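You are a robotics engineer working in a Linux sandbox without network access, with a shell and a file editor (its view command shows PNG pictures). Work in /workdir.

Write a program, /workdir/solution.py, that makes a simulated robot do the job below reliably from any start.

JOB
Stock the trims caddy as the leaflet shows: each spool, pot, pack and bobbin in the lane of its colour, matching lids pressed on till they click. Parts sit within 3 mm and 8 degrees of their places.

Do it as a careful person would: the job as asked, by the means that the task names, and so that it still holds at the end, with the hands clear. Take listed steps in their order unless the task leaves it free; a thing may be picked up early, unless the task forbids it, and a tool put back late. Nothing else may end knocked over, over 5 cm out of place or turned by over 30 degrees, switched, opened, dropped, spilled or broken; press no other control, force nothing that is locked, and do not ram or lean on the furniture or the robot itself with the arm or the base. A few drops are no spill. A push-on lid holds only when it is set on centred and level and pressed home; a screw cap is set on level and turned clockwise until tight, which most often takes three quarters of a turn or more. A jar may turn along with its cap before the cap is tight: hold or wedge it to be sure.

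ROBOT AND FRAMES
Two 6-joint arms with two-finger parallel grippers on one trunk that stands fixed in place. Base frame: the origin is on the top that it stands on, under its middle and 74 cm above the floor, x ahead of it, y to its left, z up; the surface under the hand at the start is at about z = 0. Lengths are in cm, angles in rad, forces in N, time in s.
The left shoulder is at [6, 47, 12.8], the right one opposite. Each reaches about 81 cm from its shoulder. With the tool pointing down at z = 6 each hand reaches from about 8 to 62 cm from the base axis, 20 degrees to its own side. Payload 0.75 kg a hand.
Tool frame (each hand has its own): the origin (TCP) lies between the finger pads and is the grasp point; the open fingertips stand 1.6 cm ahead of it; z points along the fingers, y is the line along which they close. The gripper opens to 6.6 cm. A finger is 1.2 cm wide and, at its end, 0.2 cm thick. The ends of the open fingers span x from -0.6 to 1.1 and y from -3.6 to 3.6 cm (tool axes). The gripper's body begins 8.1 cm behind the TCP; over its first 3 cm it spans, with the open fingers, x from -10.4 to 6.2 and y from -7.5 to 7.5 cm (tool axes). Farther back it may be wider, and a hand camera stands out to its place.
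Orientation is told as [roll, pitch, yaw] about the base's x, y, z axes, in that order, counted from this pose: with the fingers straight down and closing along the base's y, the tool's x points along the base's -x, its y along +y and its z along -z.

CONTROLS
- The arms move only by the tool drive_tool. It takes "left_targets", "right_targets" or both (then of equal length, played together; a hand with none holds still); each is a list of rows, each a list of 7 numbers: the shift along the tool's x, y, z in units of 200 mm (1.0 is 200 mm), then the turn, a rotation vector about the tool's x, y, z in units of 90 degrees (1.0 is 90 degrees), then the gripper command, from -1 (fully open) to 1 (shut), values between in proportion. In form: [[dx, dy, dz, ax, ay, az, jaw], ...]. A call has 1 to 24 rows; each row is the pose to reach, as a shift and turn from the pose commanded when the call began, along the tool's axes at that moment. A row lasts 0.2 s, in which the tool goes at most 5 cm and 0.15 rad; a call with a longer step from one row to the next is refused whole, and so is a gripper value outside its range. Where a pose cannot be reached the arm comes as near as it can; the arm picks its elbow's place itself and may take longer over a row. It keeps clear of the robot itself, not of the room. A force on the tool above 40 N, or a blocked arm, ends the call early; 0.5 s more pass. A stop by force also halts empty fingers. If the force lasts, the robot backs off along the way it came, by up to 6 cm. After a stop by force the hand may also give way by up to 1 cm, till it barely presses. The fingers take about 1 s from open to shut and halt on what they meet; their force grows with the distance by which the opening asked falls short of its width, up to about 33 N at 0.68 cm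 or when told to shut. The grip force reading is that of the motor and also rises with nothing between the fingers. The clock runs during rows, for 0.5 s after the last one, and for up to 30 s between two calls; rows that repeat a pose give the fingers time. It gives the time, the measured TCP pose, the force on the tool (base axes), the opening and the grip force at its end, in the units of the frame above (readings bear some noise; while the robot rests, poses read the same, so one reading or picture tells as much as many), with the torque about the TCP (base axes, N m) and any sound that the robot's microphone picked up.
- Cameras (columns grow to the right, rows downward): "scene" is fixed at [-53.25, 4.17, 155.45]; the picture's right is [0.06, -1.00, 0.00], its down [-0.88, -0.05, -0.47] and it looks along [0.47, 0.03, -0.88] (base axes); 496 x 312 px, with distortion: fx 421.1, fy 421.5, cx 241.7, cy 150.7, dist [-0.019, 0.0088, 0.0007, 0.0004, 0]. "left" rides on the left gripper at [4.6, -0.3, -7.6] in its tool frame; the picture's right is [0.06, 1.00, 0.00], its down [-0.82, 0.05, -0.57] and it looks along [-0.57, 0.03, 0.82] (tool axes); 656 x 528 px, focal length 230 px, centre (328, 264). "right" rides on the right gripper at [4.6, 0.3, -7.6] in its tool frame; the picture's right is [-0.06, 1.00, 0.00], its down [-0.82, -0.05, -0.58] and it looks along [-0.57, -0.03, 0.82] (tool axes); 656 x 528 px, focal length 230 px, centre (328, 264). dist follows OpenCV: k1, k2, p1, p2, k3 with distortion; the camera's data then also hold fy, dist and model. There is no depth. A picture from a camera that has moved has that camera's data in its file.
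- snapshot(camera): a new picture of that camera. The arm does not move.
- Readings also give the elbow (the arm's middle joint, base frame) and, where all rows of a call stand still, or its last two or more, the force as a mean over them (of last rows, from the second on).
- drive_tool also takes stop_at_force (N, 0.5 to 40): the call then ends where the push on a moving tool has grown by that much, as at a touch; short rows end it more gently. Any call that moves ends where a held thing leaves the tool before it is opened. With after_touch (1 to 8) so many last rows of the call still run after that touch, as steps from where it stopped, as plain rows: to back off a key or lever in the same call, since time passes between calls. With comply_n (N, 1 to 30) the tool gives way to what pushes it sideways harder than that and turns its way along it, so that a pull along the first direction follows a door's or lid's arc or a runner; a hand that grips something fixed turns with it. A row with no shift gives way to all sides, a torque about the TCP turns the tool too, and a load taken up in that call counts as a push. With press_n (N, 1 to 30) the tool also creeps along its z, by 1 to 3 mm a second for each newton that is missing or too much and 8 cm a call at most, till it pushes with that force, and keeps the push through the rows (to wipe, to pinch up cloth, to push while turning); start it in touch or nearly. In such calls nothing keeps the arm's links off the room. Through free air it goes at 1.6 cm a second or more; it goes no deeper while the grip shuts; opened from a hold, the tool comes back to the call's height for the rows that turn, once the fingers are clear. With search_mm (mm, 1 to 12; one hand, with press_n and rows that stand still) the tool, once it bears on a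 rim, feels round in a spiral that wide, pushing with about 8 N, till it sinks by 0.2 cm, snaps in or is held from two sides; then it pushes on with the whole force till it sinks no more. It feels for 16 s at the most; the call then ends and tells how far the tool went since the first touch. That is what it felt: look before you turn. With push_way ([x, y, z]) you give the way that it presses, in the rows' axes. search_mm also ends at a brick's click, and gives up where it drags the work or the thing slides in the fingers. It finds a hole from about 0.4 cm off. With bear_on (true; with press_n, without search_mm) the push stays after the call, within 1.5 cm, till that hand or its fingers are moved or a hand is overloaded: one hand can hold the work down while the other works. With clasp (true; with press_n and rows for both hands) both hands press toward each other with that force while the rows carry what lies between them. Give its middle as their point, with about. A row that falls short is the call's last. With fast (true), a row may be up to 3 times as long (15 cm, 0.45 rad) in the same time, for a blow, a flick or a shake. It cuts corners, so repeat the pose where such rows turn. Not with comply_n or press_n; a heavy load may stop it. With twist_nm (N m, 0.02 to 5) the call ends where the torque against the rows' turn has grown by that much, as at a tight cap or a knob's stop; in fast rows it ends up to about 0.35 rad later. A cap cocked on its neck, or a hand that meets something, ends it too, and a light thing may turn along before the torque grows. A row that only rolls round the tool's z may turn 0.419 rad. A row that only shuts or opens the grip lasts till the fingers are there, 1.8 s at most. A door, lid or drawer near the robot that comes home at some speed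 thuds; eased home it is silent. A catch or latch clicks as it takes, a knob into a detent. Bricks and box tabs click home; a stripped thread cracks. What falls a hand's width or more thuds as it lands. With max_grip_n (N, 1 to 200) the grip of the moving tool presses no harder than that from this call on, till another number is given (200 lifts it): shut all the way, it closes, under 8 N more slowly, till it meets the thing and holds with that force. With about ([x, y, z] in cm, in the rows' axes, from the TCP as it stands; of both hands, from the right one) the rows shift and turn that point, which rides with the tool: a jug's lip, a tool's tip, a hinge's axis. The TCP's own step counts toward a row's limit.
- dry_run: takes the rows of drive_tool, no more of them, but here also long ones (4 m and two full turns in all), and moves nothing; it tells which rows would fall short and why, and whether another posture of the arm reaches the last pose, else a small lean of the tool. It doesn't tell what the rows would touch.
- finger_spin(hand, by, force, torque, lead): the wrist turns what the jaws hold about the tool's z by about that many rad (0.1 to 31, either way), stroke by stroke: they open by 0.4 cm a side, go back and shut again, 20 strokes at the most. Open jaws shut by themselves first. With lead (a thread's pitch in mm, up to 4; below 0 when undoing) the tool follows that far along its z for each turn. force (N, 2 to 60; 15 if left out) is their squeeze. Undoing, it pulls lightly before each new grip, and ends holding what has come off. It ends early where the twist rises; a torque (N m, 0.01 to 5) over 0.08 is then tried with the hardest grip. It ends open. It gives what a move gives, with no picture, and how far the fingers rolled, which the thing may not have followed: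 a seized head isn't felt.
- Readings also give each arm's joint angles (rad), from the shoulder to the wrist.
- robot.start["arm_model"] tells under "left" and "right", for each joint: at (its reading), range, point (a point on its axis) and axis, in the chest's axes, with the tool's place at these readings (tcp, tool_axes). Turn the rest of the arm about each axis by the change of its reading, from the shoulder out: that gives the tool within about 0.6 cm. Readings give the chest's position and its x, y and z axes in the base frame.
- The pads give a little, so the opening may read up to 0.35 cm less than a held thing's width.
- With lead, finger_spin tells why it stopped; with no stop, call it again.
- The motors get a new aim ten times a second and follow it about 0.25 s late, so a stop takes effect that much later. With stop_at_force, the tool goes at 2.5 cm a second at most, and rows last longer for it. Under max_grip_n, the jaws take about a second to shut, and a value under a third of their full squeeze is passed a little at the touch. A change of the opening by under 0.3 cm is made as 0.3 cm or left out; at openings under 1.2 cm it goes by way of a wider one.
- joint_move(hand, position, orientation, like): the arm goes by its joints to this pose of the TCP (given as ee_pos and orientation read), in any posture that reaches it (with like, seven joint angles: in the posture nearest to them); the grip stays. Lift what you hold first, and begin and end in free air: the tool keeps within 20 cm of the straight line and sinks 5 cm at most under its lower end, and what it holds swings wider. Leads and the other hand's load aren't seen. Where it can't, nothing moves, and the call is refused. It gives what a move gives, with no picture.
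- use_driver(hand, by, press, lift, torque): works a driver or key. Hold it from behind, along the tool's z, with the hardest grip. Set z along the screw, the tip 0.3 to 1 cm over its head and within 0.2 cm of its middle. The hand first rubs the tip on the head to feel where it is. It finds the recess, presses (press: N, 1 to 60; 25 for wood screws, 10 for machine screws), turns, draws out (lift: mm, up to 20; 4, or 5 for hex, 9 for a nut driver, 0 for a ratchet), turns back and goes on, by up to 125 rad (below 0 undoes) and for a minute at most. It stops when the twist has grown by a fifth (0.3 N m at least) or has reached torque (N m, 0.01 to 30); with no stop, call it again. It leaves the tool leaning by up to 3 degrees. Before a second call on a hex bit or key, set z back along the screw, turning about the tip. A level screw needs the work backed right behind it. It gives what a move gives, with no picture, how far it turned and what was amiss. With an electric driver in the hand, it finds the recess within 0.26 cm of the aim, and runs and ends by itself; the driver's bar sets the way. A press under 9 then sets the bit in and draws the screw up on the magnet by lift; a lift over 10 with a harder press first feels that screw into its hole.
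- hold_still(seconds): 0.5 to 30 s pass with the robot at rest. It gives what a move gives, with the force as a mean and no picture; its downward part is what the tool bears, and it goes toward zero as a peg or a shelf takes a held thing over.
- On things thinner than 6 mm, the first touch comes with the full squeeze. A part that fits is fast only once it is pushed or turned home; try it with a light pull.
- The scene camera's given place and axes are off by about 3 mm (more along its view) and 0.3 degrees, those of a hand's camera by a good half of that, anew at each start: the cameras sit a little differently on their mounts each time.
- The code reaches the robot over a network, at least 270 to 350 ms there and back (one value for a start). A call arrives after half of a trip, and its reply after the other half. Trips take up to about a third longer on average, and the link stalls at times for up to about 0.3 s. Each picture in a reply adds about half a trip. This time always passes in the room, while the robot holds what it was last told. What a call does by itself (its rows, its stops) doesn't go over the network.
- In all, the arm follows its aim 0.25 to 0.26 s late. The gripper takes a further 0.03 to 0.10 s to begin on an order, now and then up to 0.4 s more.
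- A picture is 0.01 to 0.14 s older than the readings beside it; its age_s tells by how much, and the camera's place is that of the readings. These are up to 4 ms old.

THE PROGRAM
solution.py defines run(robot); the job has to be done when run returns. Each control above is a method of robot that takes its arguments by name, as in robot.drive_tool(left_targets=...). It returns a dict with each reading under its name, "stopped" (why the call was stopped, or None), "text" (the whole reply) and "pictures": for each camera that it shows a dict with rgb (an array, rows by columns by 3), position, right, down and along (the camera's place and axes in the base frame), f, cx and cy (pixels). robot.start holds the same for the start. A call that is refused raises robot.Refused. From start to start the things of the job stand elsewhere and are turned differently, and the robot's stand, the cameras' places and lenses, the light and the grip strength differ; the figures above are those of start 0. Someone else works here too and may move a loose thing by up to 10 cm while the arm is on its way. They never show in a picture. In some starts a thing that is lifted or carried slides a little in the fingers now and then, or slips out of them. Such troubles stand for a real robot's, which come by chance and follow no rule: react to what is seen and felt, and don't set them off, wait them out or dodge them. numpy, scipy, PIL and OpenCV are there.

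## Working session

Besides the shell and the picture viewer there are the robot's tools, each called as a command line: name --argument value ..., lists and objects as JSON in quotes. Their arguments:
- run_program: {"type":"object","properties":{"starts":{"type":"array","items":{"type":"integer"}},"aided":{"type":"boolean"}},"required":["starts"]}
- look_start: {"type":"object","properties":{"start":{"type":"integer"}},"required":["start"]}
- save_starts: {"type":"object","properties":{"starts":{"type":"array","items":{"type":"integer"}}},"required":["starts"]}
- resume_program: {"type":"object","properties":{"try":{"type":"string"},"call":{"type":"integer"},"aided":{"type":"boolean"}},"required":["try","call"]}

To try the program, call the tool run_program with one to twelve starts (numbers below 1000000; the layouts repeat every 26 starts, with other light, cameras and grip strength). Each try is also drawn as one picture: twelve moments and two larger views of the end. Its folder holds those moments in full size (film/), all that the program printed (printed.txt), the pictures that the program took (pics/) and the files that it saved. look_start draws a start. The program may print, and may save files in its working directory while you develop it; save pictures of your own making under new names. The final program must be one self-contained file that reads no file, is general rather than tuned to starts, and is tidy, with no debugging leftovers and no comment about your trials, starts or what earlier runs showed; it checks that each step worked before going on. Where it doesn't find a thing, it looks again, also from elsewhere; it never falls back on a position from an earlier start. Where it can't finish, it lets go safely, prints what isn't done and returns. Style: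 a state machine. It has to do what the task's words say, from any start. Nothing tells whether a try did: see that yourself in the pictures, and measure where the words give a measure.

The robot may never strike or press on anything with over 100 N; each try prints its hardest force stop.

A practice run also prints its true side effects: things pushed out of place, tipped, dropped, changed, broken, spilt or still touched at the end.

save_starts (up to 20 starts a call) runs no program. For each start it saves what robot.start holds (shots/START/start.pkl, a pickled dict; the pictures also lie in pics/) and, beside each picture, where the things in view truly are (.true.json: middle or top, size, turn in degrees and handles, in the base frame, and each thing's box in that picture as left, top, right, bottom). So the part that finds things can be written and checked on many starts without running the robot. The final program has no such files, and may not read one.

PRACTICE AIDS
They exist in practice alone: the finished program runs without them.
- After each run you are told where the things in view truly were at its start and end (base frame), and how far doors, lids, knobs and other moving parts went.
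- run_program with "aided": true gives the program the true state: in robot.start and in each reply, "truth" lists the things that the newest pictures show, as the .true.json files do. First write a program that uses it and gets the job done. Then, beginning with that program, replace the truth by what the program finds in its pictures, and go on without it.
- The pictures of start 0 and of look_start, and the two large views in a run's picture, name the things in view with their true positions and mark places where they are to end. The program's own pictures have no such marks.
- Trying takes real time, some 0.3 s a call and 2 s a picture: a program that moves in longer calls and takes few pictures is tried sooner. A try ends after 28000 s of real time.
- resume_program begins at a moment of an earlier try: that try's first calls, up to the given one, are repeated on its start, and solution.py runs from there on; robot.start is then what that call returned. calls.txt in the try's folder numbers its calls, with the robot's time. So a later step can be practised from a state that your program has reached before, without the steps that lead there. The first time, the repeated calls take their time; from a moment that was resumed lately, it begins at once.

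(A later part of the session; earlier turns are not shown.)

```bash
cd /workdir; ls; ls runs | tail -20; wc -l src/*.py; cat dev/x7.py
```

```text
bak
dev
pics
runs
shots
solution.py
src
start0
v
018_start26
019_start21
019_start23
019_start27
019_start29
019_start33
019_start46
020_start31
020_start34
020_start36
020_start38
020_start40
020_start42
020_start44
020_start45
020_start48
020_start51
021_start28
021_start39
021_start57
  168 src/a_geometry.py
  241 src/b_view.py
  184 src/c_landmarks.py
  122 src/d_shapes.py
  162 src/e_arm.py
  141 src/f_scene.py
  291 src/g_finding.py
  276 src/h_planning.py
  104 src/i_survey.py
  359 src/j_job.py
 2048 total
# practice: let each part fall once near its seat, to exercise the recovery
_rng=np.random.default_rng(); _fell=set(); _insert=Job.insert
def _drop(self):
    p,a=self.part,self.arm
    if p.name in _fell: return _insert(self)
    _fell.add(p.name); seat=self.scene.caddy.pose@self.place; r=_rng.choice([.2,.5,1.2,4.]); h=p.depth+_rng.uniform(.5,3.5)
    if r>1: h=max(h,6.)
    if p.kind=='pot': r,h=min(r,.7),p.depth+_rng.uniform(.5,2)
    w=_rng.uniform(0,6.28); a.slide(shift(r*np.cos(w),r*np.sin(w),h)@seat@invert(self.hold),.8)
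    a.grip(min(a.gap+.9,OPEN)); trace('   DROP',p.name,r,round(h,1)); a.slide(shift(z=2)@a.pose); a.grip(0); a.gap=0.
    raise Setback('practice drop')
Job.insert=_drop
MOST_SEARCHES=1
_seek=Job.seek
def _seek2(self):
    p=self.part; r=_seek(self)
    if p.name in _fell and p.pose is None: p.searches=9
    return r
Job.seek=_seek2
Job.inspect=lambda self:self.finish
```

```bash
cd /workdir; cat src/j_job.py
```

```text
# ---------------------------------------------------------------- the job

MOST_SETBACKS, MOST_SEARCHES, MOST_PRESSES = 9, 4, 3
GRIP_FORCES = {"bobbin": 200, "pot": 200, "lid": 200, "pack": 16, "spool": 200}


class Job:
    """The state machine. Each state is a method that returns the next one, or None at the end."""

    def __init__(self, robot):
        self.robot, self.scene = robot, Scene(robot)
        self.arm = self.scene.arms[0]
        self.part = self.move = self.hold = self.place = None
        self.surveys = self.inspections = self.setbacks_running = 0

    def run(self):
        state = self.wake
        while state:
            try:
                state, self.setbacks_running = state(), 0
            except (Setback, self.robot.Refused) as setback:
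                print(f"{self.part.name if self.part else 'survey'}: {setback}")
                self.setbacks_running += 1
                if self.part:
                    self.part.setbacks += 1
                state = self.recover if self.setbacks_running < 4 else self.finish if state != self.finish else None
        left = [part.name for part in self.scene.parts if not part.done]
        print("Not done: " + ", ".join(left) if left else "The caddy is stocked.")

    # ------------------------------------------------------------ states

    def wake(self):
        """Bring both arms to their parking places and set their cameras' white balance."""
        for arm in self.scene.arms:
            travel(self.scene, arm, view_pose(arm, *PARKED))
            arm.table_colour = table_colour([arm.picture()["rgb"], self.robot.start["pictures"][arm.side]["rgb"]])
        return self.survey

    def survey(self):
        self.surveys += 1
        if self.surveys > 3:
            return self.finish
        survey(self.scene, [(0, 0, 0), (-5, 0, 2), (3, 0, 3)][self.surveys - 1])
        return self.choose

    def choose(self):
        """Take the next part in the leaflet's order, once every part that went missing has been looked for."""
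        for self.part in self.scene.parts:
            if self.part.pose is None and self.part.searches < 2:
                return self.seek
        waiting = [part for part in self.scene.parts if not part.done and part.setbacks < MOST_SETBACKS
                   and part.presses < MOST_PRESSES and (part.pose is not None or part.searches < MOST_SEARCHES)
                   and (part.kind != "lid" or self.scene.part("pot", part.colour).seated)]
        if not waiting:
            self.part = None
            return self.inspect
        self.part = min(waiting, key=lambda part: (KINDS.index(part.kind), part.setbacks // 3))
        return self.seek if self.part.pose is None else self.press if self.part.seated else self.approach

    def seek(self):
        """Look for a part round the place where it was last seen, or else all over the table."""
        scene, part = self.scene, self.part
        part.searches += 1
        if part.last_seen is not None and part.searches % 2:
            views = self.look_round(part.last_seen, 4, 19 + part.searches)
            xs, ys = part.last_seen[:2, None] + (-15, 15)
        else:
            views, offset = [], shift(*(part.searches - 2) * np.array([-1, 0, 1.0]))
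            for self.arm in (self.arm, scene.other(self.arm)):
                views += tour(scene, self.arm, [offset @ view_pose(self.arm, *place) for place in (OVERVIEW, *SWEEP)])
            xs, ys = TABLE_XS, 0.88 * scene.sides()
        self.review(views)
        find(scene, views, xs, ys)
        return self.choose

    def approach(self):
        """Bring a hand over the part and see that it is still there."""
        scene, part = self.scene, self.part
        self.move = plan_move(scene, part)
        if self.move is None:
            part.lose()
            raise Setback("there is no way to take it to its place")
        self.arm = arm = self.move.arm
        park(scene, scene.other(arm))
        arm.opening = OPEN
        travel(scene, arm, self.move.tool(part.pose) @ shift(z=-STANDOFF))
        views = [scene.look(arm)]
        if self.caddy_has_moved(views[0]):
            return self.find_caddy
        self.follow_part(views)
        arm.opening = self.move.grip.openings()[0]
        arm.slide(self.move.tool(part.pose) @ shift(z=-3.8))
        self.follow_part(views + [scene.look(arm)])
        return self.grasp

    def grasp(self):
        arm, part, grip = self.arm, self.part, self.move.grip
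        target = self.move.tool(part.pose)
        part.failed_grasps.append(target)
        arm.slide(target @ shift(z=-1.3), 0.8)
        arm.slide(target, 0.5)
        arm.settle(target)
        miss = step_between(target, arm.pose)
        part.lose()
        if np.linalg.norm(miss[:3]) > 0.5:
            raise Setback("the fingers met something on the way")
        arm.grip(0, GRIP_FORCES[part.kind])
        if not -0.55 < arm.gap - grip.widths[0] < 0.15:
            arm.grip(grip.openings()[0])
            raise Setback("the fingers did not close on it")
        self.hold = invert(grip.poses[0] @ nudge(miss * (1, 0, 1, 0, 1, 0)))
        arm.slide(shift(z=2.5) @ arm.pose, 0.8)
        arm.slide(shift(z=3) @ arm.pose)
        part.failed_grasps.pop()
        self.look_at_load()
        return self.carry

    def carry(self):
        """Bring the part over its seat, or over a rest on the table if it has to be taken anew."""
        scene, arm, part = self.scene, self.arm, self.part
        grip = Grips(invert(self.hold)[None], self.move.grip.widths, np.zeros(1))
        seating = self.move.rest is None and part.setbacks < MOST_SETBACKS
        goal = scene.caddy.pose @ part.seat if seating else self.move.rest
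        costs, turned = ([np.inf], None) if goal is None else reach_for(scene, arm, part, goal, grip, seating)
        if costs[0] > self.move.cost + 12:
            seating, turned = False, [any_rest(scene, arm, part, grip)]
        travel(scene, arm, shift(z=STANDOFF if seating else 4) @ turned[0] @ grip.poses[0], carry(self.hold, part.shape.skin))
        view = self.look_at_load()
        if self.caddy_has_moved(view):
            return self.find_caddy
        self.place = invert(scene.caddy.pose) @ turned[0] if seating else turned[0]
        return self.insert if seating else self.set_down

    def set_down(self):
        arm, target = self.arm, self.place @ invert(self.hold)
        arm.slide(shift(z=1) @ target, 0.8)
        arm.slide(shift(z=-0.15) @ target, 0.3)
        self.part.pose, self.part.failed_grasps = shift(*(arm.pose @ self.hold - self.place)[:2, 3]) @ self.place, []
        self.part.transfers += 1
        self.part.setbacks += self.part.transfers > 3
        self.let_go()
        return self.choose

    def insert(self):
        """Lower the part on to its pin or into its pocket, aiming by pictures that show both."""
        scene, arm, part = self.scene, self.arm, self.part
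        mouth, seat = part.depth, scene.caddy.pose @ self.place
        entered = mouth - (0.15 if part.kind == "lid" else 0.3)

        def height():
            return (arm.pose @ self.hold - seat)[2, 3]

        def lower(to, speed=0.3):
            arm.slide(shift(z=to) @ seat @ invert(self.hold), speed)

        def sight():
            view = self.look_at_load()
            fit = scene.caddy.sight(view, self.mask(view), scene.caddy.pose, 0.2)
            if fit.support > 0.35:
                scene.move_caddy(fit.pose)
                seat[:] = fit.pose @ self.place
            return fit.support > 0.35

        for peck in range(4):
            lower(mouth + 2.3, 0.8)
            if not sight():
                return self.find_caddy
            arm.clicked = False
            for step in (1.6, 0.95, 0.3, -0.5):
                lower(mouth + step)
            if height() > entered and arm.force[2] < 7:
                lower(mouth - 0.9)
            if height() > entered and peck > (part.kind == "lid"):
                arm.feel()
            for again in (False, True) if height() < entered else ():
                lower(-0.1, 0.4)
                if part.kind == "lid":
                    arm.push((7, 13, 19))
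                    return self.release
                if again:
                    arm.push((5,))
                sight()
                if height() < 0.3:
                    return self.release
                if height() > 0.9 or arm.force[2] > 9:
                    break
            lower(mouth + 3, 0.8)
        raise Setback("it does not go in")

    def release(self):
        """Let go of the part and see that it sits where it should."""
        part = self.part
        part.pose, part.clicked, part.presses = self.arm.pose @ self.hold, self.arm.clicked, 0
        self.let_go()
        if not self.confirm(part, self.by_caddy([self.scene.look(self.arm)])):
            raise Setback("it does not show in its place")
        print(f"{part.name}: in place")
        return self.choose

    def press(self):
        """Press a lid that has not clicked yet with the shut fingertips."""
        scene, lid = self.scene, self.part
        self.move = plan_press(scene, lid)
        self.arm = arm = self.move.arm
        park(scene, scene.other(arm))
        arm.opening = OPEN
        travel(scene, arm, shift(z=4) @ self.move.tool(lid.pose))
        if self.caddy_has_moved(scene.look(arm)):
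            return self.find_caddy
        arm.grip(0)
        arm.clicked = False
        for height, speed in ((1.5, 0.8), (0.5, 0.3), (-0.1, 0.3)):
            arm.slide(shift(z=height) @ self.move.tool(lid.pose), speed)
        arm.push((14, 42) if lid.presses else (10, 17, 23, 28))
        lid.presses += 1
        arm.slide(shift(z=4) @ self.move.tool(lid.pose), 0.8)
        arm.grip(OPEN)
        lid.clicked = arm.clicked
        if not self.confirm(lid, self.by_caddy([scene.look(arm)])) or not lid.clicked:
            raise Setback("it is not pressed home")
        return self.choose

    def find_caddy(self):
        """Find the caddy again, from higher up."""
        scene, arm = self.scene, self.arm
        load = carry(self.hold, self.part.shape.skin) if arm.holding else None
        middle = scene.caddy.pose[:3, 3]
        for dx, dy in ((0, 6), (-7, 12), (7, 12)):
            try:
                travel(scene, arm, shift(*middle[:2]) @ view_pose(arm, 4 + dx, dy, 20, -0.3, 0.2), load)
            except Setback:
                continue
            view = scene.look(arm)
            found = search_caddy(view, self.mask(view, seated=False))
            if found:
                scene.move_caddy(found[1].pose)
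                return self.carry if arm.holding else self.choose
        raise Setback("the caddy is not to be seen")

    def inspect(self):
        """Look over the whole caddy once more, and go back to whatever is not in its place."""
        self.inspections += 1
        seated = [part for part in self.scene.parts if part.seated]
        if self.inspections > 3 or not seated:
            return self.finish
        views = self.look_round(self.scene.caddy.pose[:3, 3], 4, 22)
        self.review(views)
        views = self.by_caddy(views)
        for part in seated:
            covered = part.kind == "pot" and self.scene.part("lid", part.colour).seated
            if not covered and not self.confirm(part, views):
                print(f"{part.name}: no longer in its place")
        return self.finish if all(part.seated for part in seated) else self.choose

    def recover(self):
        """Get clear after a setback, and go on with the part if it is still in the hand."""
        arm, part = self.arm, self.part
        if self.scene.leaflet.pose is None:
            return self.survey
        if arm.holding:
            arm.slide(shift(z=max(0.0, 10 - (arm.pose @ self.hold)[2, 3])) @ arm.pose, 0.8)
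            return self.carry if part.setbacks < MOST_SETBACKS + 3 else self.finish
        if arm.opening == 0:
            part.last_seen = arm.pose[:3, 3] * (1, 1, 0) + 2 * UP
            arm.grip(self.move.grip.openings()[0])
        if arm.pose[2, 3] < 9:
            arm.slide(arm.pose @ shift(z=-3.5), 0.8)
        return self.choose

    def finish(self):
        """Lower whatever is still held, let go and take both hands away."""
        arm = self.arm
        if arm.holding:
            gap = self.scene.gap_under(self.part.shape, arm.pose @ self.hold)
            arm.slide(shift(z=-gap) @ arm.pose, 0.5, touching=True, stop_at_force=15)
            self.let_go()
        for arm in (arm, self.scene.other(arm)):
            park(self.scene, arm)

    # ------------------------------------------------------------ steps that several states share

    def mask(self, view, seated=True):
        """Where a view is free of the fingers, their load and the parts."""
        load = [Body(self.part.shape, view.tool @ self.hold)] if self.arm.holding else []
        return view.mask(load + [part for part in self.scene.known() if seated or not part.seated])

    def caddy_has_moved(self, view):
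        fit = self.scene.caddy.sight(view, self.mask(view), self.scene.caddy.pose, 0.35)
        if fit.count > 150 and fit.support > 0.45:
            self.scene.move_caddy(fit.pose)
        return fit.count > 150 and fit.support < 0.3

    def follow_part(self, views):
        fit = track(self.scene, self.part, views)
        if fit.support < FAIR[self.part.kind] or distance(fit.pose, self.part.pose) > 1.5:
            self.part.lose()
            raise Setback("it is not where it was")
        self.part.pose = levelled(self.scene, self.part, fit.pose)

    def look_at_load(self):
        view = self.scene.look(self.arm)
        fit = fit_held(self.part, view, self.hold)
        if not self.arm.holding:
            raise Setback("it has slipped out")
        if fit.support > 0.3:
            self.hold = invert(view.tool) @ fit.pose
        return view

    def let_go(self):
        arm = self.arm
        arm.grip(self.move.grip.openings()[0])
        arm.slide(arm.pose @ shift(z=-2.5), 0.6)
        arm.slide(arm.pose @ shift(z=-3))

    def look_round(self, point, count, away):
        """Views of a point from several sides, by the arm that is nearer to it."""
        self.arm = min(self.scene.arms, key=lambda arm: np.linalg.norm(point - arm.shoulder) - 8 * (arm is self.arm))
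        park(self.scene, self.scene.other(self.arm))
        return tour(self.scene, self.arm, vantages(self.scene, self.arm, point, count, away))

    def by_caddy(self, views):
        """The views that show the caddy, each moved so that it shows just where it is believed to be."""
        caddy = self.scene.caddy
        fits = [(view, caddy.sight(view, self.mask(view), caddy.pose, 0.25))
                for view in views if distance(view.pose, caddy.pose) < 36]
        return [view.moved(caddy.pose @ invert(fit.pose)) for view, fit in fits if fit.support > 0.3 and fit.count > 60]

    def check_seat(self, part, views):
        if is_seated(self.scene, part, views):
            part.seated, part.pose = True, self.scene.caddy.pose @ part.seat
            return True
        return False

    def confirm(self, part, views):
        """See that a part is on its seat, from more sides if need be. If it is not, it counts as lost."""
        if not (self.check_seat(part, views)
                or self.check_seat(part, self.by_caddy(self.look_round(part.pose[:3, 3], 4, 19)))):
            part.lose()
        return part.seated

    def review(self, views):
        """Bring the scene up to date with new views: the caddy, missing parts on their seats and moved parts."""
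        scene = self.scene
        for view in views:
            found = self.caddy_has_moved(view) and search_caddy(view, self.mask(view, seated=False))
            if found:
                scene.move_caddy(found[1].pose)
        placed = self.by_caddy(views)
        for part in scene.parts:
            if part.pose is None:
                self.check_seat(part, placed)
            elif not part.seated and has_gone(scene, part, views):
                part.lose()


def run(robot):
    Job(robot).run()
```

```bash
cd /workdir; cat src/g_finding.py; cat src/f_scene.py
```

```text
# ---------------------------------------------------------------- finding the parts

ON_SIDE, ON_END, OVER = turn(0, np.pi / 2), turn(1, np.pi / 2), turn(0, np.pi)
# The share of a part's edges that has to show for a fit to be believed, on the table and on its seat.
FAIR = {"bobbin": 0.42, "pot": 0.36, "lid": 0.42, "pack": 0.42, "spool": 0.42}
FAIR_ON_SEAT = {"bobbin": 0.28, "pot": 0.33, "lid": 0.41, "pack": 0.44, "spool": 0.42}


def smooth_level(level, usable):
    """The table's own brightness all over a picture, without what is lighter or darker on it."""
    small, usable = cv2.resize(level, None, fx=0.25, fy=0.25, interpolation=cv2.INTER_AREA), usable[2::4, 2::4]
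    weight = usable.astype(np.float32)
    for _ in range(3):
        mean = (cv2.GaussianBlur(small * weight, (0, 0), 8) + 1e-3 * TABLE_LEVEL) / (
            cv2.GaussianBlur(weight, (0, 0), 8) + 1e-3)
        weight = np.float32(usable / (1 + ((small / mean - 1) / 0.1) ** 2) ** 2)
    return cv2.resize(mean, level.shape[::-1])


class Clues:
    """How much each pixel of a view speaks for (100) or against (-100) a part of one colour.

    There are three maps: for faces that are turned sideways, for those turned up and for the mouth of a pot.
    """

    def __init__(self, view, colour, scene, others):
        self.view, kinds = view, view.kinds
        self.mask = view.mask(others + scene.sheet())
        grey, black = kinds == GREY, kinds == BLACK
        if colour == "pink":
            off_cloth = view.mask([scene.cloth]) > 0
            pink = np.where(off_cloth, 1, 2 * ramp(vividness(view.rgb), 0.17, 0.24) - 1)
            side = top = np.select([kinds == PINK, black], [pink, -0.3], -1)
            mouth = np.where(grey, -0.2, top)
        else:
            bare = view.mask(scene.slabs()) > 0
            level = cv2.GaussianBlur(view.rgb.mean(2, dtype=np.float32), (0, 0), 0.8)
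            ratio = level / smooth_level(level, bare & grey)
            if colour == "black":
                side = np.where(black, 1, -1)
                top = np.where(grey, 0.6 - 1.6 * ramp(ratio, 0.6, 0.85), side)
                mouth = np.where(grey, -0.2, side)
            else:
                light = np.where(bare, ramp(ratio, 1.02, 1.14), 1)
                grain = cv2.blur(abs(ratio - cv2.GaussianBlur(ratio, (0, 0), 2)), (7, 7))
                busy = np.where(bare, ramp(grain, 0.01, 0.035), 1)
                side, top, mouth = (np.select([grey, black], [values, -0.3], -1)
                                    for values in (light - 0.15, 2 * light - 1, 2 * busy - 1))
        telling = self.mask.copy()
        view.blank(telling, scene.caddy.lane(colour))
        self.maps = np.array([100 * cv2.GaussianBlur(np.float32(values * telling), (0, 0), 1.0)
                              for values in (side, top, mouth)]).astype(np.int8)

    def strike(self, body):
        """Leave out what a body that has been found hides."""
        self.view.blank(self.mask, body.skin())
        self.maps *= self.mask > 0

    def worth(self, point):
        """How good a look the view gives of things at a point; zero if they are hidden."""
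        pixels, depth = self.view.project(point + box_corners([-1.5] * 3, [1.5] * 3))
        share = np.mean((self.view.read(self.mask, pixels) > 0) & (depth > 2))
        return share ** 2 / np.linalg.norm(point - self.view.eye)

    def cover(self, kind, poses, middle):
        """The area of the clues that a part covers at each pose and its whole area, in square cm as at middle."""
        view, facets = self.view, SHAPES[kind].facets
        points, normals, areas = facets[:, :3], facets[:, 3:6], facets[:, 6]
        pixels, depth = view.project(carry(poses, points))
        eyes = carry(invert(poses), view.eye[None])[:, 0]
        facing = np.maximum(eyes @ normals.T - (points * normals).sum(1), 0)
        layer = (poses[:, 2, :3] @ normals.T > 0.55).astype(int)
        if kind == "pot":
            layer[:, normals[:, 2] > 0.5] = 2
        column, row = np.moveaxis(np.clip(np.rint(pixels).astype(int), 0, view.size - 1), -1, 0)
        scale = view.project(middle)[1] ** 3 / np.linalg.norm(middle - view.eye) / np.maximum(depth, 1) ** 3
        return np.array([self.maps[layer, row, column] * facing * scale / 100, facing * scale]) @ areas


def best_clues(clues, point, count):
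    worths = np.array([clue.worth(point) for clue in clues])
    return [clues[k] for k in np.argsort(-worths)[:count] if worths[k] > 0.25 * worths.max()]


def spots(clues, xs, ys):
    """Places in the given ranges at which the views agree that something of the colour stands."""
    axes = span(*xs, 0.6), span(*ys, 0.6), span(0.8, 6.4, 0.8)
    points = grid(*axes)
    total, weights = np.zeros(len(points)), np.zeros(len(points))
    for clue in clues:
        pixels, depth = clue.view.project(points)
        seen = (clue.view.read(clue.mask, pixels) > 0) & (depth > 3)
        weight = seen * np.minimum(1, 30 / np.linalg.norm(points - clue.view.eye, axis=1)) ** 3
        total += weight * clue.view.read(clue.maps[1:].max(0), pixels) / 100
        weights += weight
    votes = (total / (weights + 0.6)).reshape([len(axis) for axis in axes])
    votes = gaussian_filter1d(gaussian_filter1d(votes, 0.8, axis=0), 0.8, axis=1).ravel()
    points, votes = points[votes > 0.15], votes[votes > 0.15]
    found = []
    while len(points) and len(found) < 18:
        found.append(points[votes.argmax()])
        apart = np.linalg.norm((points - found[-1])[:, :2], axis=1) > 3.2
        points, votes = points[apart], votes[apart]
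    return found


def attitudes(kind, count=8):
    """The ways in which a part can rest, each as a set of turns about the vertical."""
    yaws = turn(2, np.arange(count) * np.pi / count)
    if kind == "pack":
        return [yaws, yaws @ ON_SIDE, yaws @ ON_END]
    if kind in ("pot", "lid"):
        yaws = np.vstack([yaws, turn(2, np.pi) @ yaws])
    return [np.eye(3)[None], yaws @ ON_SIDE]


def match(scene, kind, clues, poses, reach, tilt):
    """The pose near one of the given ones at which a part covers the clues best."""
    middle = poses[:, :3, 3].mean(0)

    def score(crowd):
        afloat = np.maximum(abs(scene.gap_under(SHAPES[kind], crowd)) - 0.25, 0)
        return np.mean([clue.cover(kind, crowd, middle)[0] for clue in clues], 0) - 2 * afloat ** 2

    best = poses[np.argsort(-score(poses))[:6]]
    return climb(score, best, np.array([reach, reach, reach, tilt, tilt, 0.3 * reach]), 9, 60)


def sharpen(kind, clues, pose, spread=(0.3, 0.3, 0.3, 0.12, 0.12, 0.12), anchor=None):
    """Fit a part's edges, from a pose that is roughly right. The spread is along the base's axes."""
    return fit_outline(SHAPES[kind].outline, [clue.view for clue in clues], [clue.mask for clue in clues], pose,
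                       covariance(pose, frame(p=pose[:3, 3]), spread), (5, 4, 3, 2, 2), slack=0.12 * (len(clues) > 1),
                       anchor=anchor)


def label_up(clues, pose):
    """A pack's pose, turned over if need be so that the wide line of its label is at the top."""
    lead = 0.0
    for clue in clues:
        eye = carry(invert(pose), clue.view.eye[None])[0]
        face = np.sign(eye[1]) * SHAPES["pack"].half[1]
        level = np.log(cv2.GaussianBlur(clue.view.rgb[..., 1].astype(np.float32), (0, 0), 0.7) + 10)
        for side in (-1, 1):
            pixels = [clue.view.project(carry(pose, grid(side * span(1.45, 2.05, 0.1), [face], end * span(0.7, 1.5, 0.1))))[0]
                      for end in (1, -1)]
            if all(clue.view.read(clue.mask, patch).all() for patch in pixels):
                top, foot = (clue.view.read(level, patch).std() for patch in pixels)
                lead += (top - foot) * abs(eye[1]) ** 2 / np.linalg.norm(eye) ** 3
    return pose @ frame(OVER) if lead < 0 else pose


def levelled(scene, part, pose):
    """The pose laid exactly flat, if the part all but lies so on one surface."""
    faces = np.vstack([np.eye(3), -np.eye(3)]) if part.kind == "pack" else np.array([UP, -UP, unit(pose[2, :3] * (1, 1, 0))])
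    upmost = pose[:3, :3] @ faces[np.argmax(faces @ pose[2, :3])]
    flat = frame(rotation(np.cross(upmost, UP)) @ pose[:3, :3], pose[:3, 3])
    return flat if upmost[2] > np.cos(0.1) and abs(scene.gap_under(part.shape, flat)) < 0.35 else pose


def identify(scene, parts, clues, spot):
    """The part that the clues round a spot suit best, and its fit."""
    clues = best_clues(clues, spot, 6)
    places = spot + grid([-1, 0, 1], [-1, 0, 1], [0])
    merits = {}
    for part in parts if clues else ():
        for turns, tilt in product(attitudes(part.kind), (0, 0.2)):
            starts = scene.rest(part.shape, frame(turns[:, None], places).reshape(-1, 4, 4))
            fit = sharpen(part.kind, clues, match(scene, part.kind, clues, starts, 0.7, tilt))
            area, whole = np.mean([clue.cover(part.kind, fit.pose[None], spot)[:, 0] for clue in clues], 0)
            surplus = fit.support - FAIR[part.kind]
            if surplus > 0 and area > max(0.25 - surplus, 0.03) * whole:
                merits[fit.support ** 3 * area] = part, fit
    if not merits:
        return None
    part, fit = merits[max(merits)]
    if part.kind == "pack":
        fit.pose = label_up(clues, fit.pose)
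    elif part.kind != "pot" and fit.pose[2, 2] < 0:
        fit.pose = fit.pose @ frame(OVER)
    return part, fit


def find(scene, views, xs, ys):
    """Give a pose to each missing part that the views show within the ranges."""
    for colour in COLOURS:
        def missing():
            return [part for part in scene.parts if part.colour == colour and part.pose is None]

        def taken(point):
            return any(body.distance(point) < 1.0 for body in STAND + [p for p in scene.known() if p.colour == colour])

        def accept(part, fit):
            if part.pose is None and not taken(fit.pose[:3, 3]):
                part.pose = levelled(scene, part, fit.pose)
                for clue in clues:
                    clue.strike(part)

        if not missing():
            continue
        clues = [Clues(view, colour, scene, scene.known()) for view in views]
        doubtful = []
        for spot in spots(clues, xs, ys):
            found = None if taken(spot) else identify(scene, missing(), clues, spot)
            if found and found[1].support > FAIR[found[0].kind] + 0.2:
                accept(*found)
            elif found:
                doubtful.append(found)
        for found in sorted(doubtful, key=lambda pair: -pair[1].support):
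            accept(*found)


def track(scene, part, views):
    """Fit a part again, from where it is believed to be."""
    clues = [Clues(view, part.colour, scene, scene.known(part)) for view in views]
    rough = match(scene, part.kind, clues, part.pose[None], 0.5, 0.04)
    fits = [sharpen(part.kind, clues, start, (0.5, 0.5, 0.15, 0.03, 0.03, 0.1), part.pose) for start in (rough, part.pose)]
    return max(fits, key=lambda fit: fit.support)


def has_gone(scene, part, views):
    """Whether several views have a good look at a part's place and it does not show there."""
    middle = part.pose[:3, 3]
    clues = best_clues([Clues(view, part.colour, scene, scene.known(part)) for view in views], middle, 4)
    if len(clues) < 2 or clues[1].worth(middle) < 1 / 45:
        return False
    return sharpen(part.kind, clues, match(scene, part.kind, clues, part.pose[None], 0.4, 0.04)).support < FAIR[part.kind]


def fit_held(part, view, hold):
    """Fit the part between the fingers, where it may have slid since it was at hold. A pack gives in the grip."""
    anchor, pinch = view.tool @ hold, view.tool @ shift(FINGER_MIDDLE, 0, 1.2)
    masks, across, squeezed = [view.mask()], hold[1, :3], np.eye(3)
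    if part.kind == "pack":
        squeezed -= np.outer(across, across) * max(0, 1 - (view.gap + 0.05) / (2 * part.shape.half[abs(across).argmax()]))

    def outline(eye):
        points, tangents = part.shape.outline(eye)
        return points @ squeezed, tangents

    def fit(start, spread):
        return fit_outline(outline, [view], masks, start, covariance(anchor, pinch, spread), (7, 5, 3, 2, 2), anchor=anchor)

    def merit(slid):
        step = step_between(anchor, slid.pose)
        return slid.support - 0.02 - 0.08 * np.linalg.norm(step[:3]) - 0.4 * np.linalg.norm(step[3:])

    firm = fit(anchor, (0.15, 0.08, 0.15, 0.02, 0.02, 0.02))
    slides = np.random.default_rng(0).standard_normal((36, 4)) * (0.2, 0.2, 0.3, 0.12) + (0, 0, 0.2, 0)
    starts = [shift(z=-drop) @ pinch @ frame(turn(1, swing), (x, 0, z)) @ invert(pinch) @ anchor for x, z, drop, swing in slides]
    slid = max((fit(start, (0.6, 0.08, 0.6, 0.03, 0.15, 0.03)) for start in starts), key=merit)
    return slid if merit(slid) > firm.support else firm


def is_seated(scene, part, views):
    """Whether the views, which are placed by the caddy, show a part on its seat and nothing near that suits better."""
    seat = scene.caddy.pose @ part.seat
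    hidden_below = part.depth * (part.kind in ("pot", "pack")) - part.seat[2, 3] - 0.01
    inside = 0.9 * part.shape.facets[:, :3]
    inside = carry(seat, inside[inside[:, 2] > hidden_below + 0.7])
    looks = []
    for view in sorted(views, key=lambda view: distance(view.pose, seat)):
        away = distance(view.pose, seat)
        mask = view.mask([other for other in scene.known(part) if distance(other.pose, view.pose) < away])
        pixels = view.project(inside)[0]
        kinds = view.read(view.kinds, pixels[view.read(mask, pixels) > 0])
        if len(kinds) > 0.4 * len(pixels) and away < 30 and len(looks) < 4:
            looks.append((view, mask, kinds))
    if not looks:
        return False
    views, masks, kinds = zip(*looks)
    if np.mean(np.concatenate(kinds) == WOOD) > 0.07:
        return False

    def outline(eye):
        points, tangents = part.shape.outline(eye)
        return points[points[:, 2] > hidden_below], tangents[points[:, 2] > hidden_below]

    def fit(start, spread, reaches):
        return fit_outline(outline, views, masks, start, spread, reaches, slack=0.04 * (len(views) > 1), anchor=seat)

    def home(fit):
        error = step_between(seat, fit.pose)
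        return np.linalg.norm(error[:3]) < 0.3 and np.linalg.norm(error[3:]) < 0.12

    starts = np.random.default_rng(0).standard_normal((12, 6)) * (0.15, 0.15, 0.2, 0.1, 0.1, 0.06) + (0, 0, 0.3, 0, 0, 0)
    fits = [fit(seat @ nudge(start), (0.2, 0.2, 0.5, 0.12, 0.12, 0.08), (6, 4, 3, 2, 2)) for start in starts]
    fits.append(fit(seat, (0.07, 0.07, 0.1, 0.02, 0.02, 0.02), (4, 3, 2, 2)))
    best = max(fits, key=lambda fit: fit.support + 0.1 * home(fit))
    return home(best) and best.count > 30 and best.support > FAIR_ON_SEAT[part.kind] + 0.1 * (len(views) == 1)


# ---------------------------------------------------------------- what is known of the table

KINDS = ("bobbin", "pot", "lid", "pack", "spool")
# For each kind: its place along the lane, its middle's height over the caddy and how deep its foot goes in.
SEATS = {"bobbin": (PIN_Y, 0.5, PIN_HEIGHT), "pot": (RING_Y, 1.65, RING_HEIGHT), "lid": (RING_Y, 3.1, 0.72),
         "pack": (SLOT_Y, 2.09, SLOT_HEIGHT), "spool": (PEG_Y, 2.9, PEG_HEIGHT)}
FITTINGS = ((PIN_Y, rod(PIN_RADIUS, PIN_HEIGHT)), (RING_Y, rod(RING_OUTER, RING_HEIGHT)),
            (SLOT_Y, Block(*SLOT_OUTER, SLOT_HEIGHT / 2)), (PEG_Y, rod(PEG_RADIUS, PEG_HEIGHT)))
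TRAY, BOARD, SHEET = Block(*CADDY_HALF, CADDY_TOP / 2), Block(*BOARD_HALF, BOARD_TOP / 2), Block(1.0, 21.0, 14.9)
STAND = [standing(rod(4.8, 10), shift()), standing(rod(3.0, 50), shift())] + [
    standing(shape, shift(*shoulder[:2])) for shoulder in SHOULDERS.values() for shape in (rod(11, 2.5), rod(6.8, 17))]
TABLE_XS, TABLE_HALF_WIDTH, WALL_BEHIND_LEAFLET = (3, 63), 69.5, 19


class Part(Body):
    """One of the things to stock. Its pose is None while it is not known where it is."""

    def __init__(self, kind, colour):
        super().__init__(SHAPES[kind], None)
        self.kind, self.colour, self.name = kind, colour, f"{colour} {kind}"
        self.seat, self.depth = shift(LANES[colour], *SEATS[kind][:2]), SEATS[kind][2]
        self.seated, self.clicked, self.last_seen = False, False, None
        self.setbacks = self.searches = self.transfers = self.presses = 0
        self.failed_grasps = []

    @property
    def done(self):
        return self.seated and (self.clicked or self.kind != "lid")

    def lose(self):
        self.pose, self.last_seen, self.seated, self.searches = None, self.pose[:3, 3], False, 0


class Heap:
    """The cloth: a mound that rises from the patch of table that looks mauve from every side.

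    It is soft, so distances into it count for less.
    """

    shape = None

    def __init__(self, views):
        xs, ys, zs = span(0, 70, 1), span(-80, 80, 1), span(0, 14, 1)
        points = grid(xs, ys, [0.5])
        mauve, seen = np.zeros(len(points)), np.zeros(len(points))
        for view in views:
            dull = np.uint8((view.kinds == PINK) & (vividness(view.rgb) < 0.21))
            dull = cv2.morphologyEx(cv2.medianBlur(dull, 7), cv2.MORPH_CLOSE, np.ones((9, 9), np.uint8))
            pixels, depth = view.project(points)
            telling = (view.read(view.mask() & (dull | (view.kinds != BLACK)), pixels) > 0) & (depth > 3)
            seen += telling
            mauve += telling & (view.read(dull, pixels) > 0)
        patch = binary_closing(((mauve >= 2) & (mauve > 0.7 * seen)).reshape(len(xs), len(ys)), iterations=2)
        pieces = label(patch)[0]
        patch = binary_fill_holes(patch & (np.bincount(pieces.ravel())[pieces] > 70))
        full = patch[..., None] & (zs <= np.minimum(1.4 * distance_transform_edt(patch) - 0.5, 8)[..., None])
        self.origin = np.array([xs[0], ys[0], 0])
        self.cells, self.field = np.array([[0, 0, -50.0]]), np.full(full.shape, 10.0)
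        if full.any():
            outside = distance_transform_edt(~full) - distance_transform_edt(full) + full - 0.5
            self.cells, self.field = grid(xs, ys, zs)[full.ravel()], np.maximum(outside, 0.45 + 0.4 * outside)

    def skin(self):
        return self.cells

    def distance(self, points):
        places = np.moveaxis(np.atleast_2d(points - self.origin), -1, 0)
        return map_coordinates(self.field, places, order=1, cval=10)


class Scene:
    def __init__(self, robot):
        self.arms = [Arm(robot, side) for side in ("right", "left")]
        self.parts = [Part(kind, colour) for kind in KINDS for colour in COLOURS]
        self.caddy, self.boards, self.leaflet, self.cloth = Caddy(), [], Leaflet(), None

    def look(self, arm):
        view = View(arm, arm.picture())
        for body in STAND + arm.links()[:1] + self.other(arm).links():
            view.blank(view.clear, body.skin())
        return view

    def other(self, arm):
        return self.arms[1 - self.arms.index(arm)]

    def part(self, kind, colour):
        return next(part for part in self.parts if (part.kind, part.colour) == (kind, colour))

    def known(self, *left_out):
        return [part for part in self.parts if part.pose is not None and part not in left_out]

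    def sides(self):
        """The table's right and left edge; close ones until the leaflet at its middle has been seen."""
        if self.leaflet.pose is None:
            return np.array([-58.0, 58.0])
        return self.leaflet.pose[1, 3] + TABLE_HALF_WIDTH * np.array([-1, 1])

    def sheet(self):
        if self.leaflet.pose is None:
            return []
        return [standing(SHEET, self.leaflet.pose @ frame(turn(1, Leaflet.lean)) @ shift(SHEET.half[0]))]

    def slabs(self):
        marks = [(self.caddy, TRAY)] + [(board, BOARD) for board in self.boards]
        return [Body(shape, mark.pose @ shift(z=-shape.half[2])) for mark, shape in marks if mark.pose is not None]

    def obstacles(self, *left_out):
        walls = [Body(Block(80, 5, 60), shift(30, y + 5 * np.sign(y), 50)) for y in self.sides()]
        bodies = STAND + walls + self.slabs() + self.sheet() + self.known(*left_out)
        if self.caddy.pose is not None:
            bodies += [standing(shape, self.caddy.pose @ shift(x, y)) for x in LANES.values() for y, shape in FITTINGS]
        if self.leaflet.pose is not None:
            bodies += [self.cloth, standing(Block(9.7, 21, 0.2), self.leaflet.pose @ shift(9.7)),
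                       Body(Block(5, 80, 60), self.leaflet.pose @ shift(WALL_BEHIND_LEAFLET + 5, 0, 50))]
        return bodies

    def floor(self, points):
        """The height of the surface under each point."""
        height = np.zeros(points.shape[:-1])
        for slab in self.slabs():
            inside = (abs((points - slab.pose[:3, 3]) @ slab.pose[:3, :2]) < slab.shape.half[:2]).all(-1)
            height = np.maximum(height, inside * 2 * slab.shape.half[2])
        return height

    def gap_under(self, shape, poses):
        points = carry(poses, shape.corners)
        return (points[..., 2] - self.floor(points)).min(-1)

    def rest(self, shape, poses):
        """The poses, let down on to the surface under them."""
        return frame(p=-self.gap_under(shape, poses)[..., None] * UP) @ poses

    def move_caddy(self, pose):
        """Take note of where the caddy now stands, with what it holds."""
        level = self.caddy.lay(*pose[:2, 3], heading(pose))
        for part in self.known():
            if part.seated:
                part.pose = level @ invert(self.caddy.pose) @ part.pose
        self.caddy.pose = level
```

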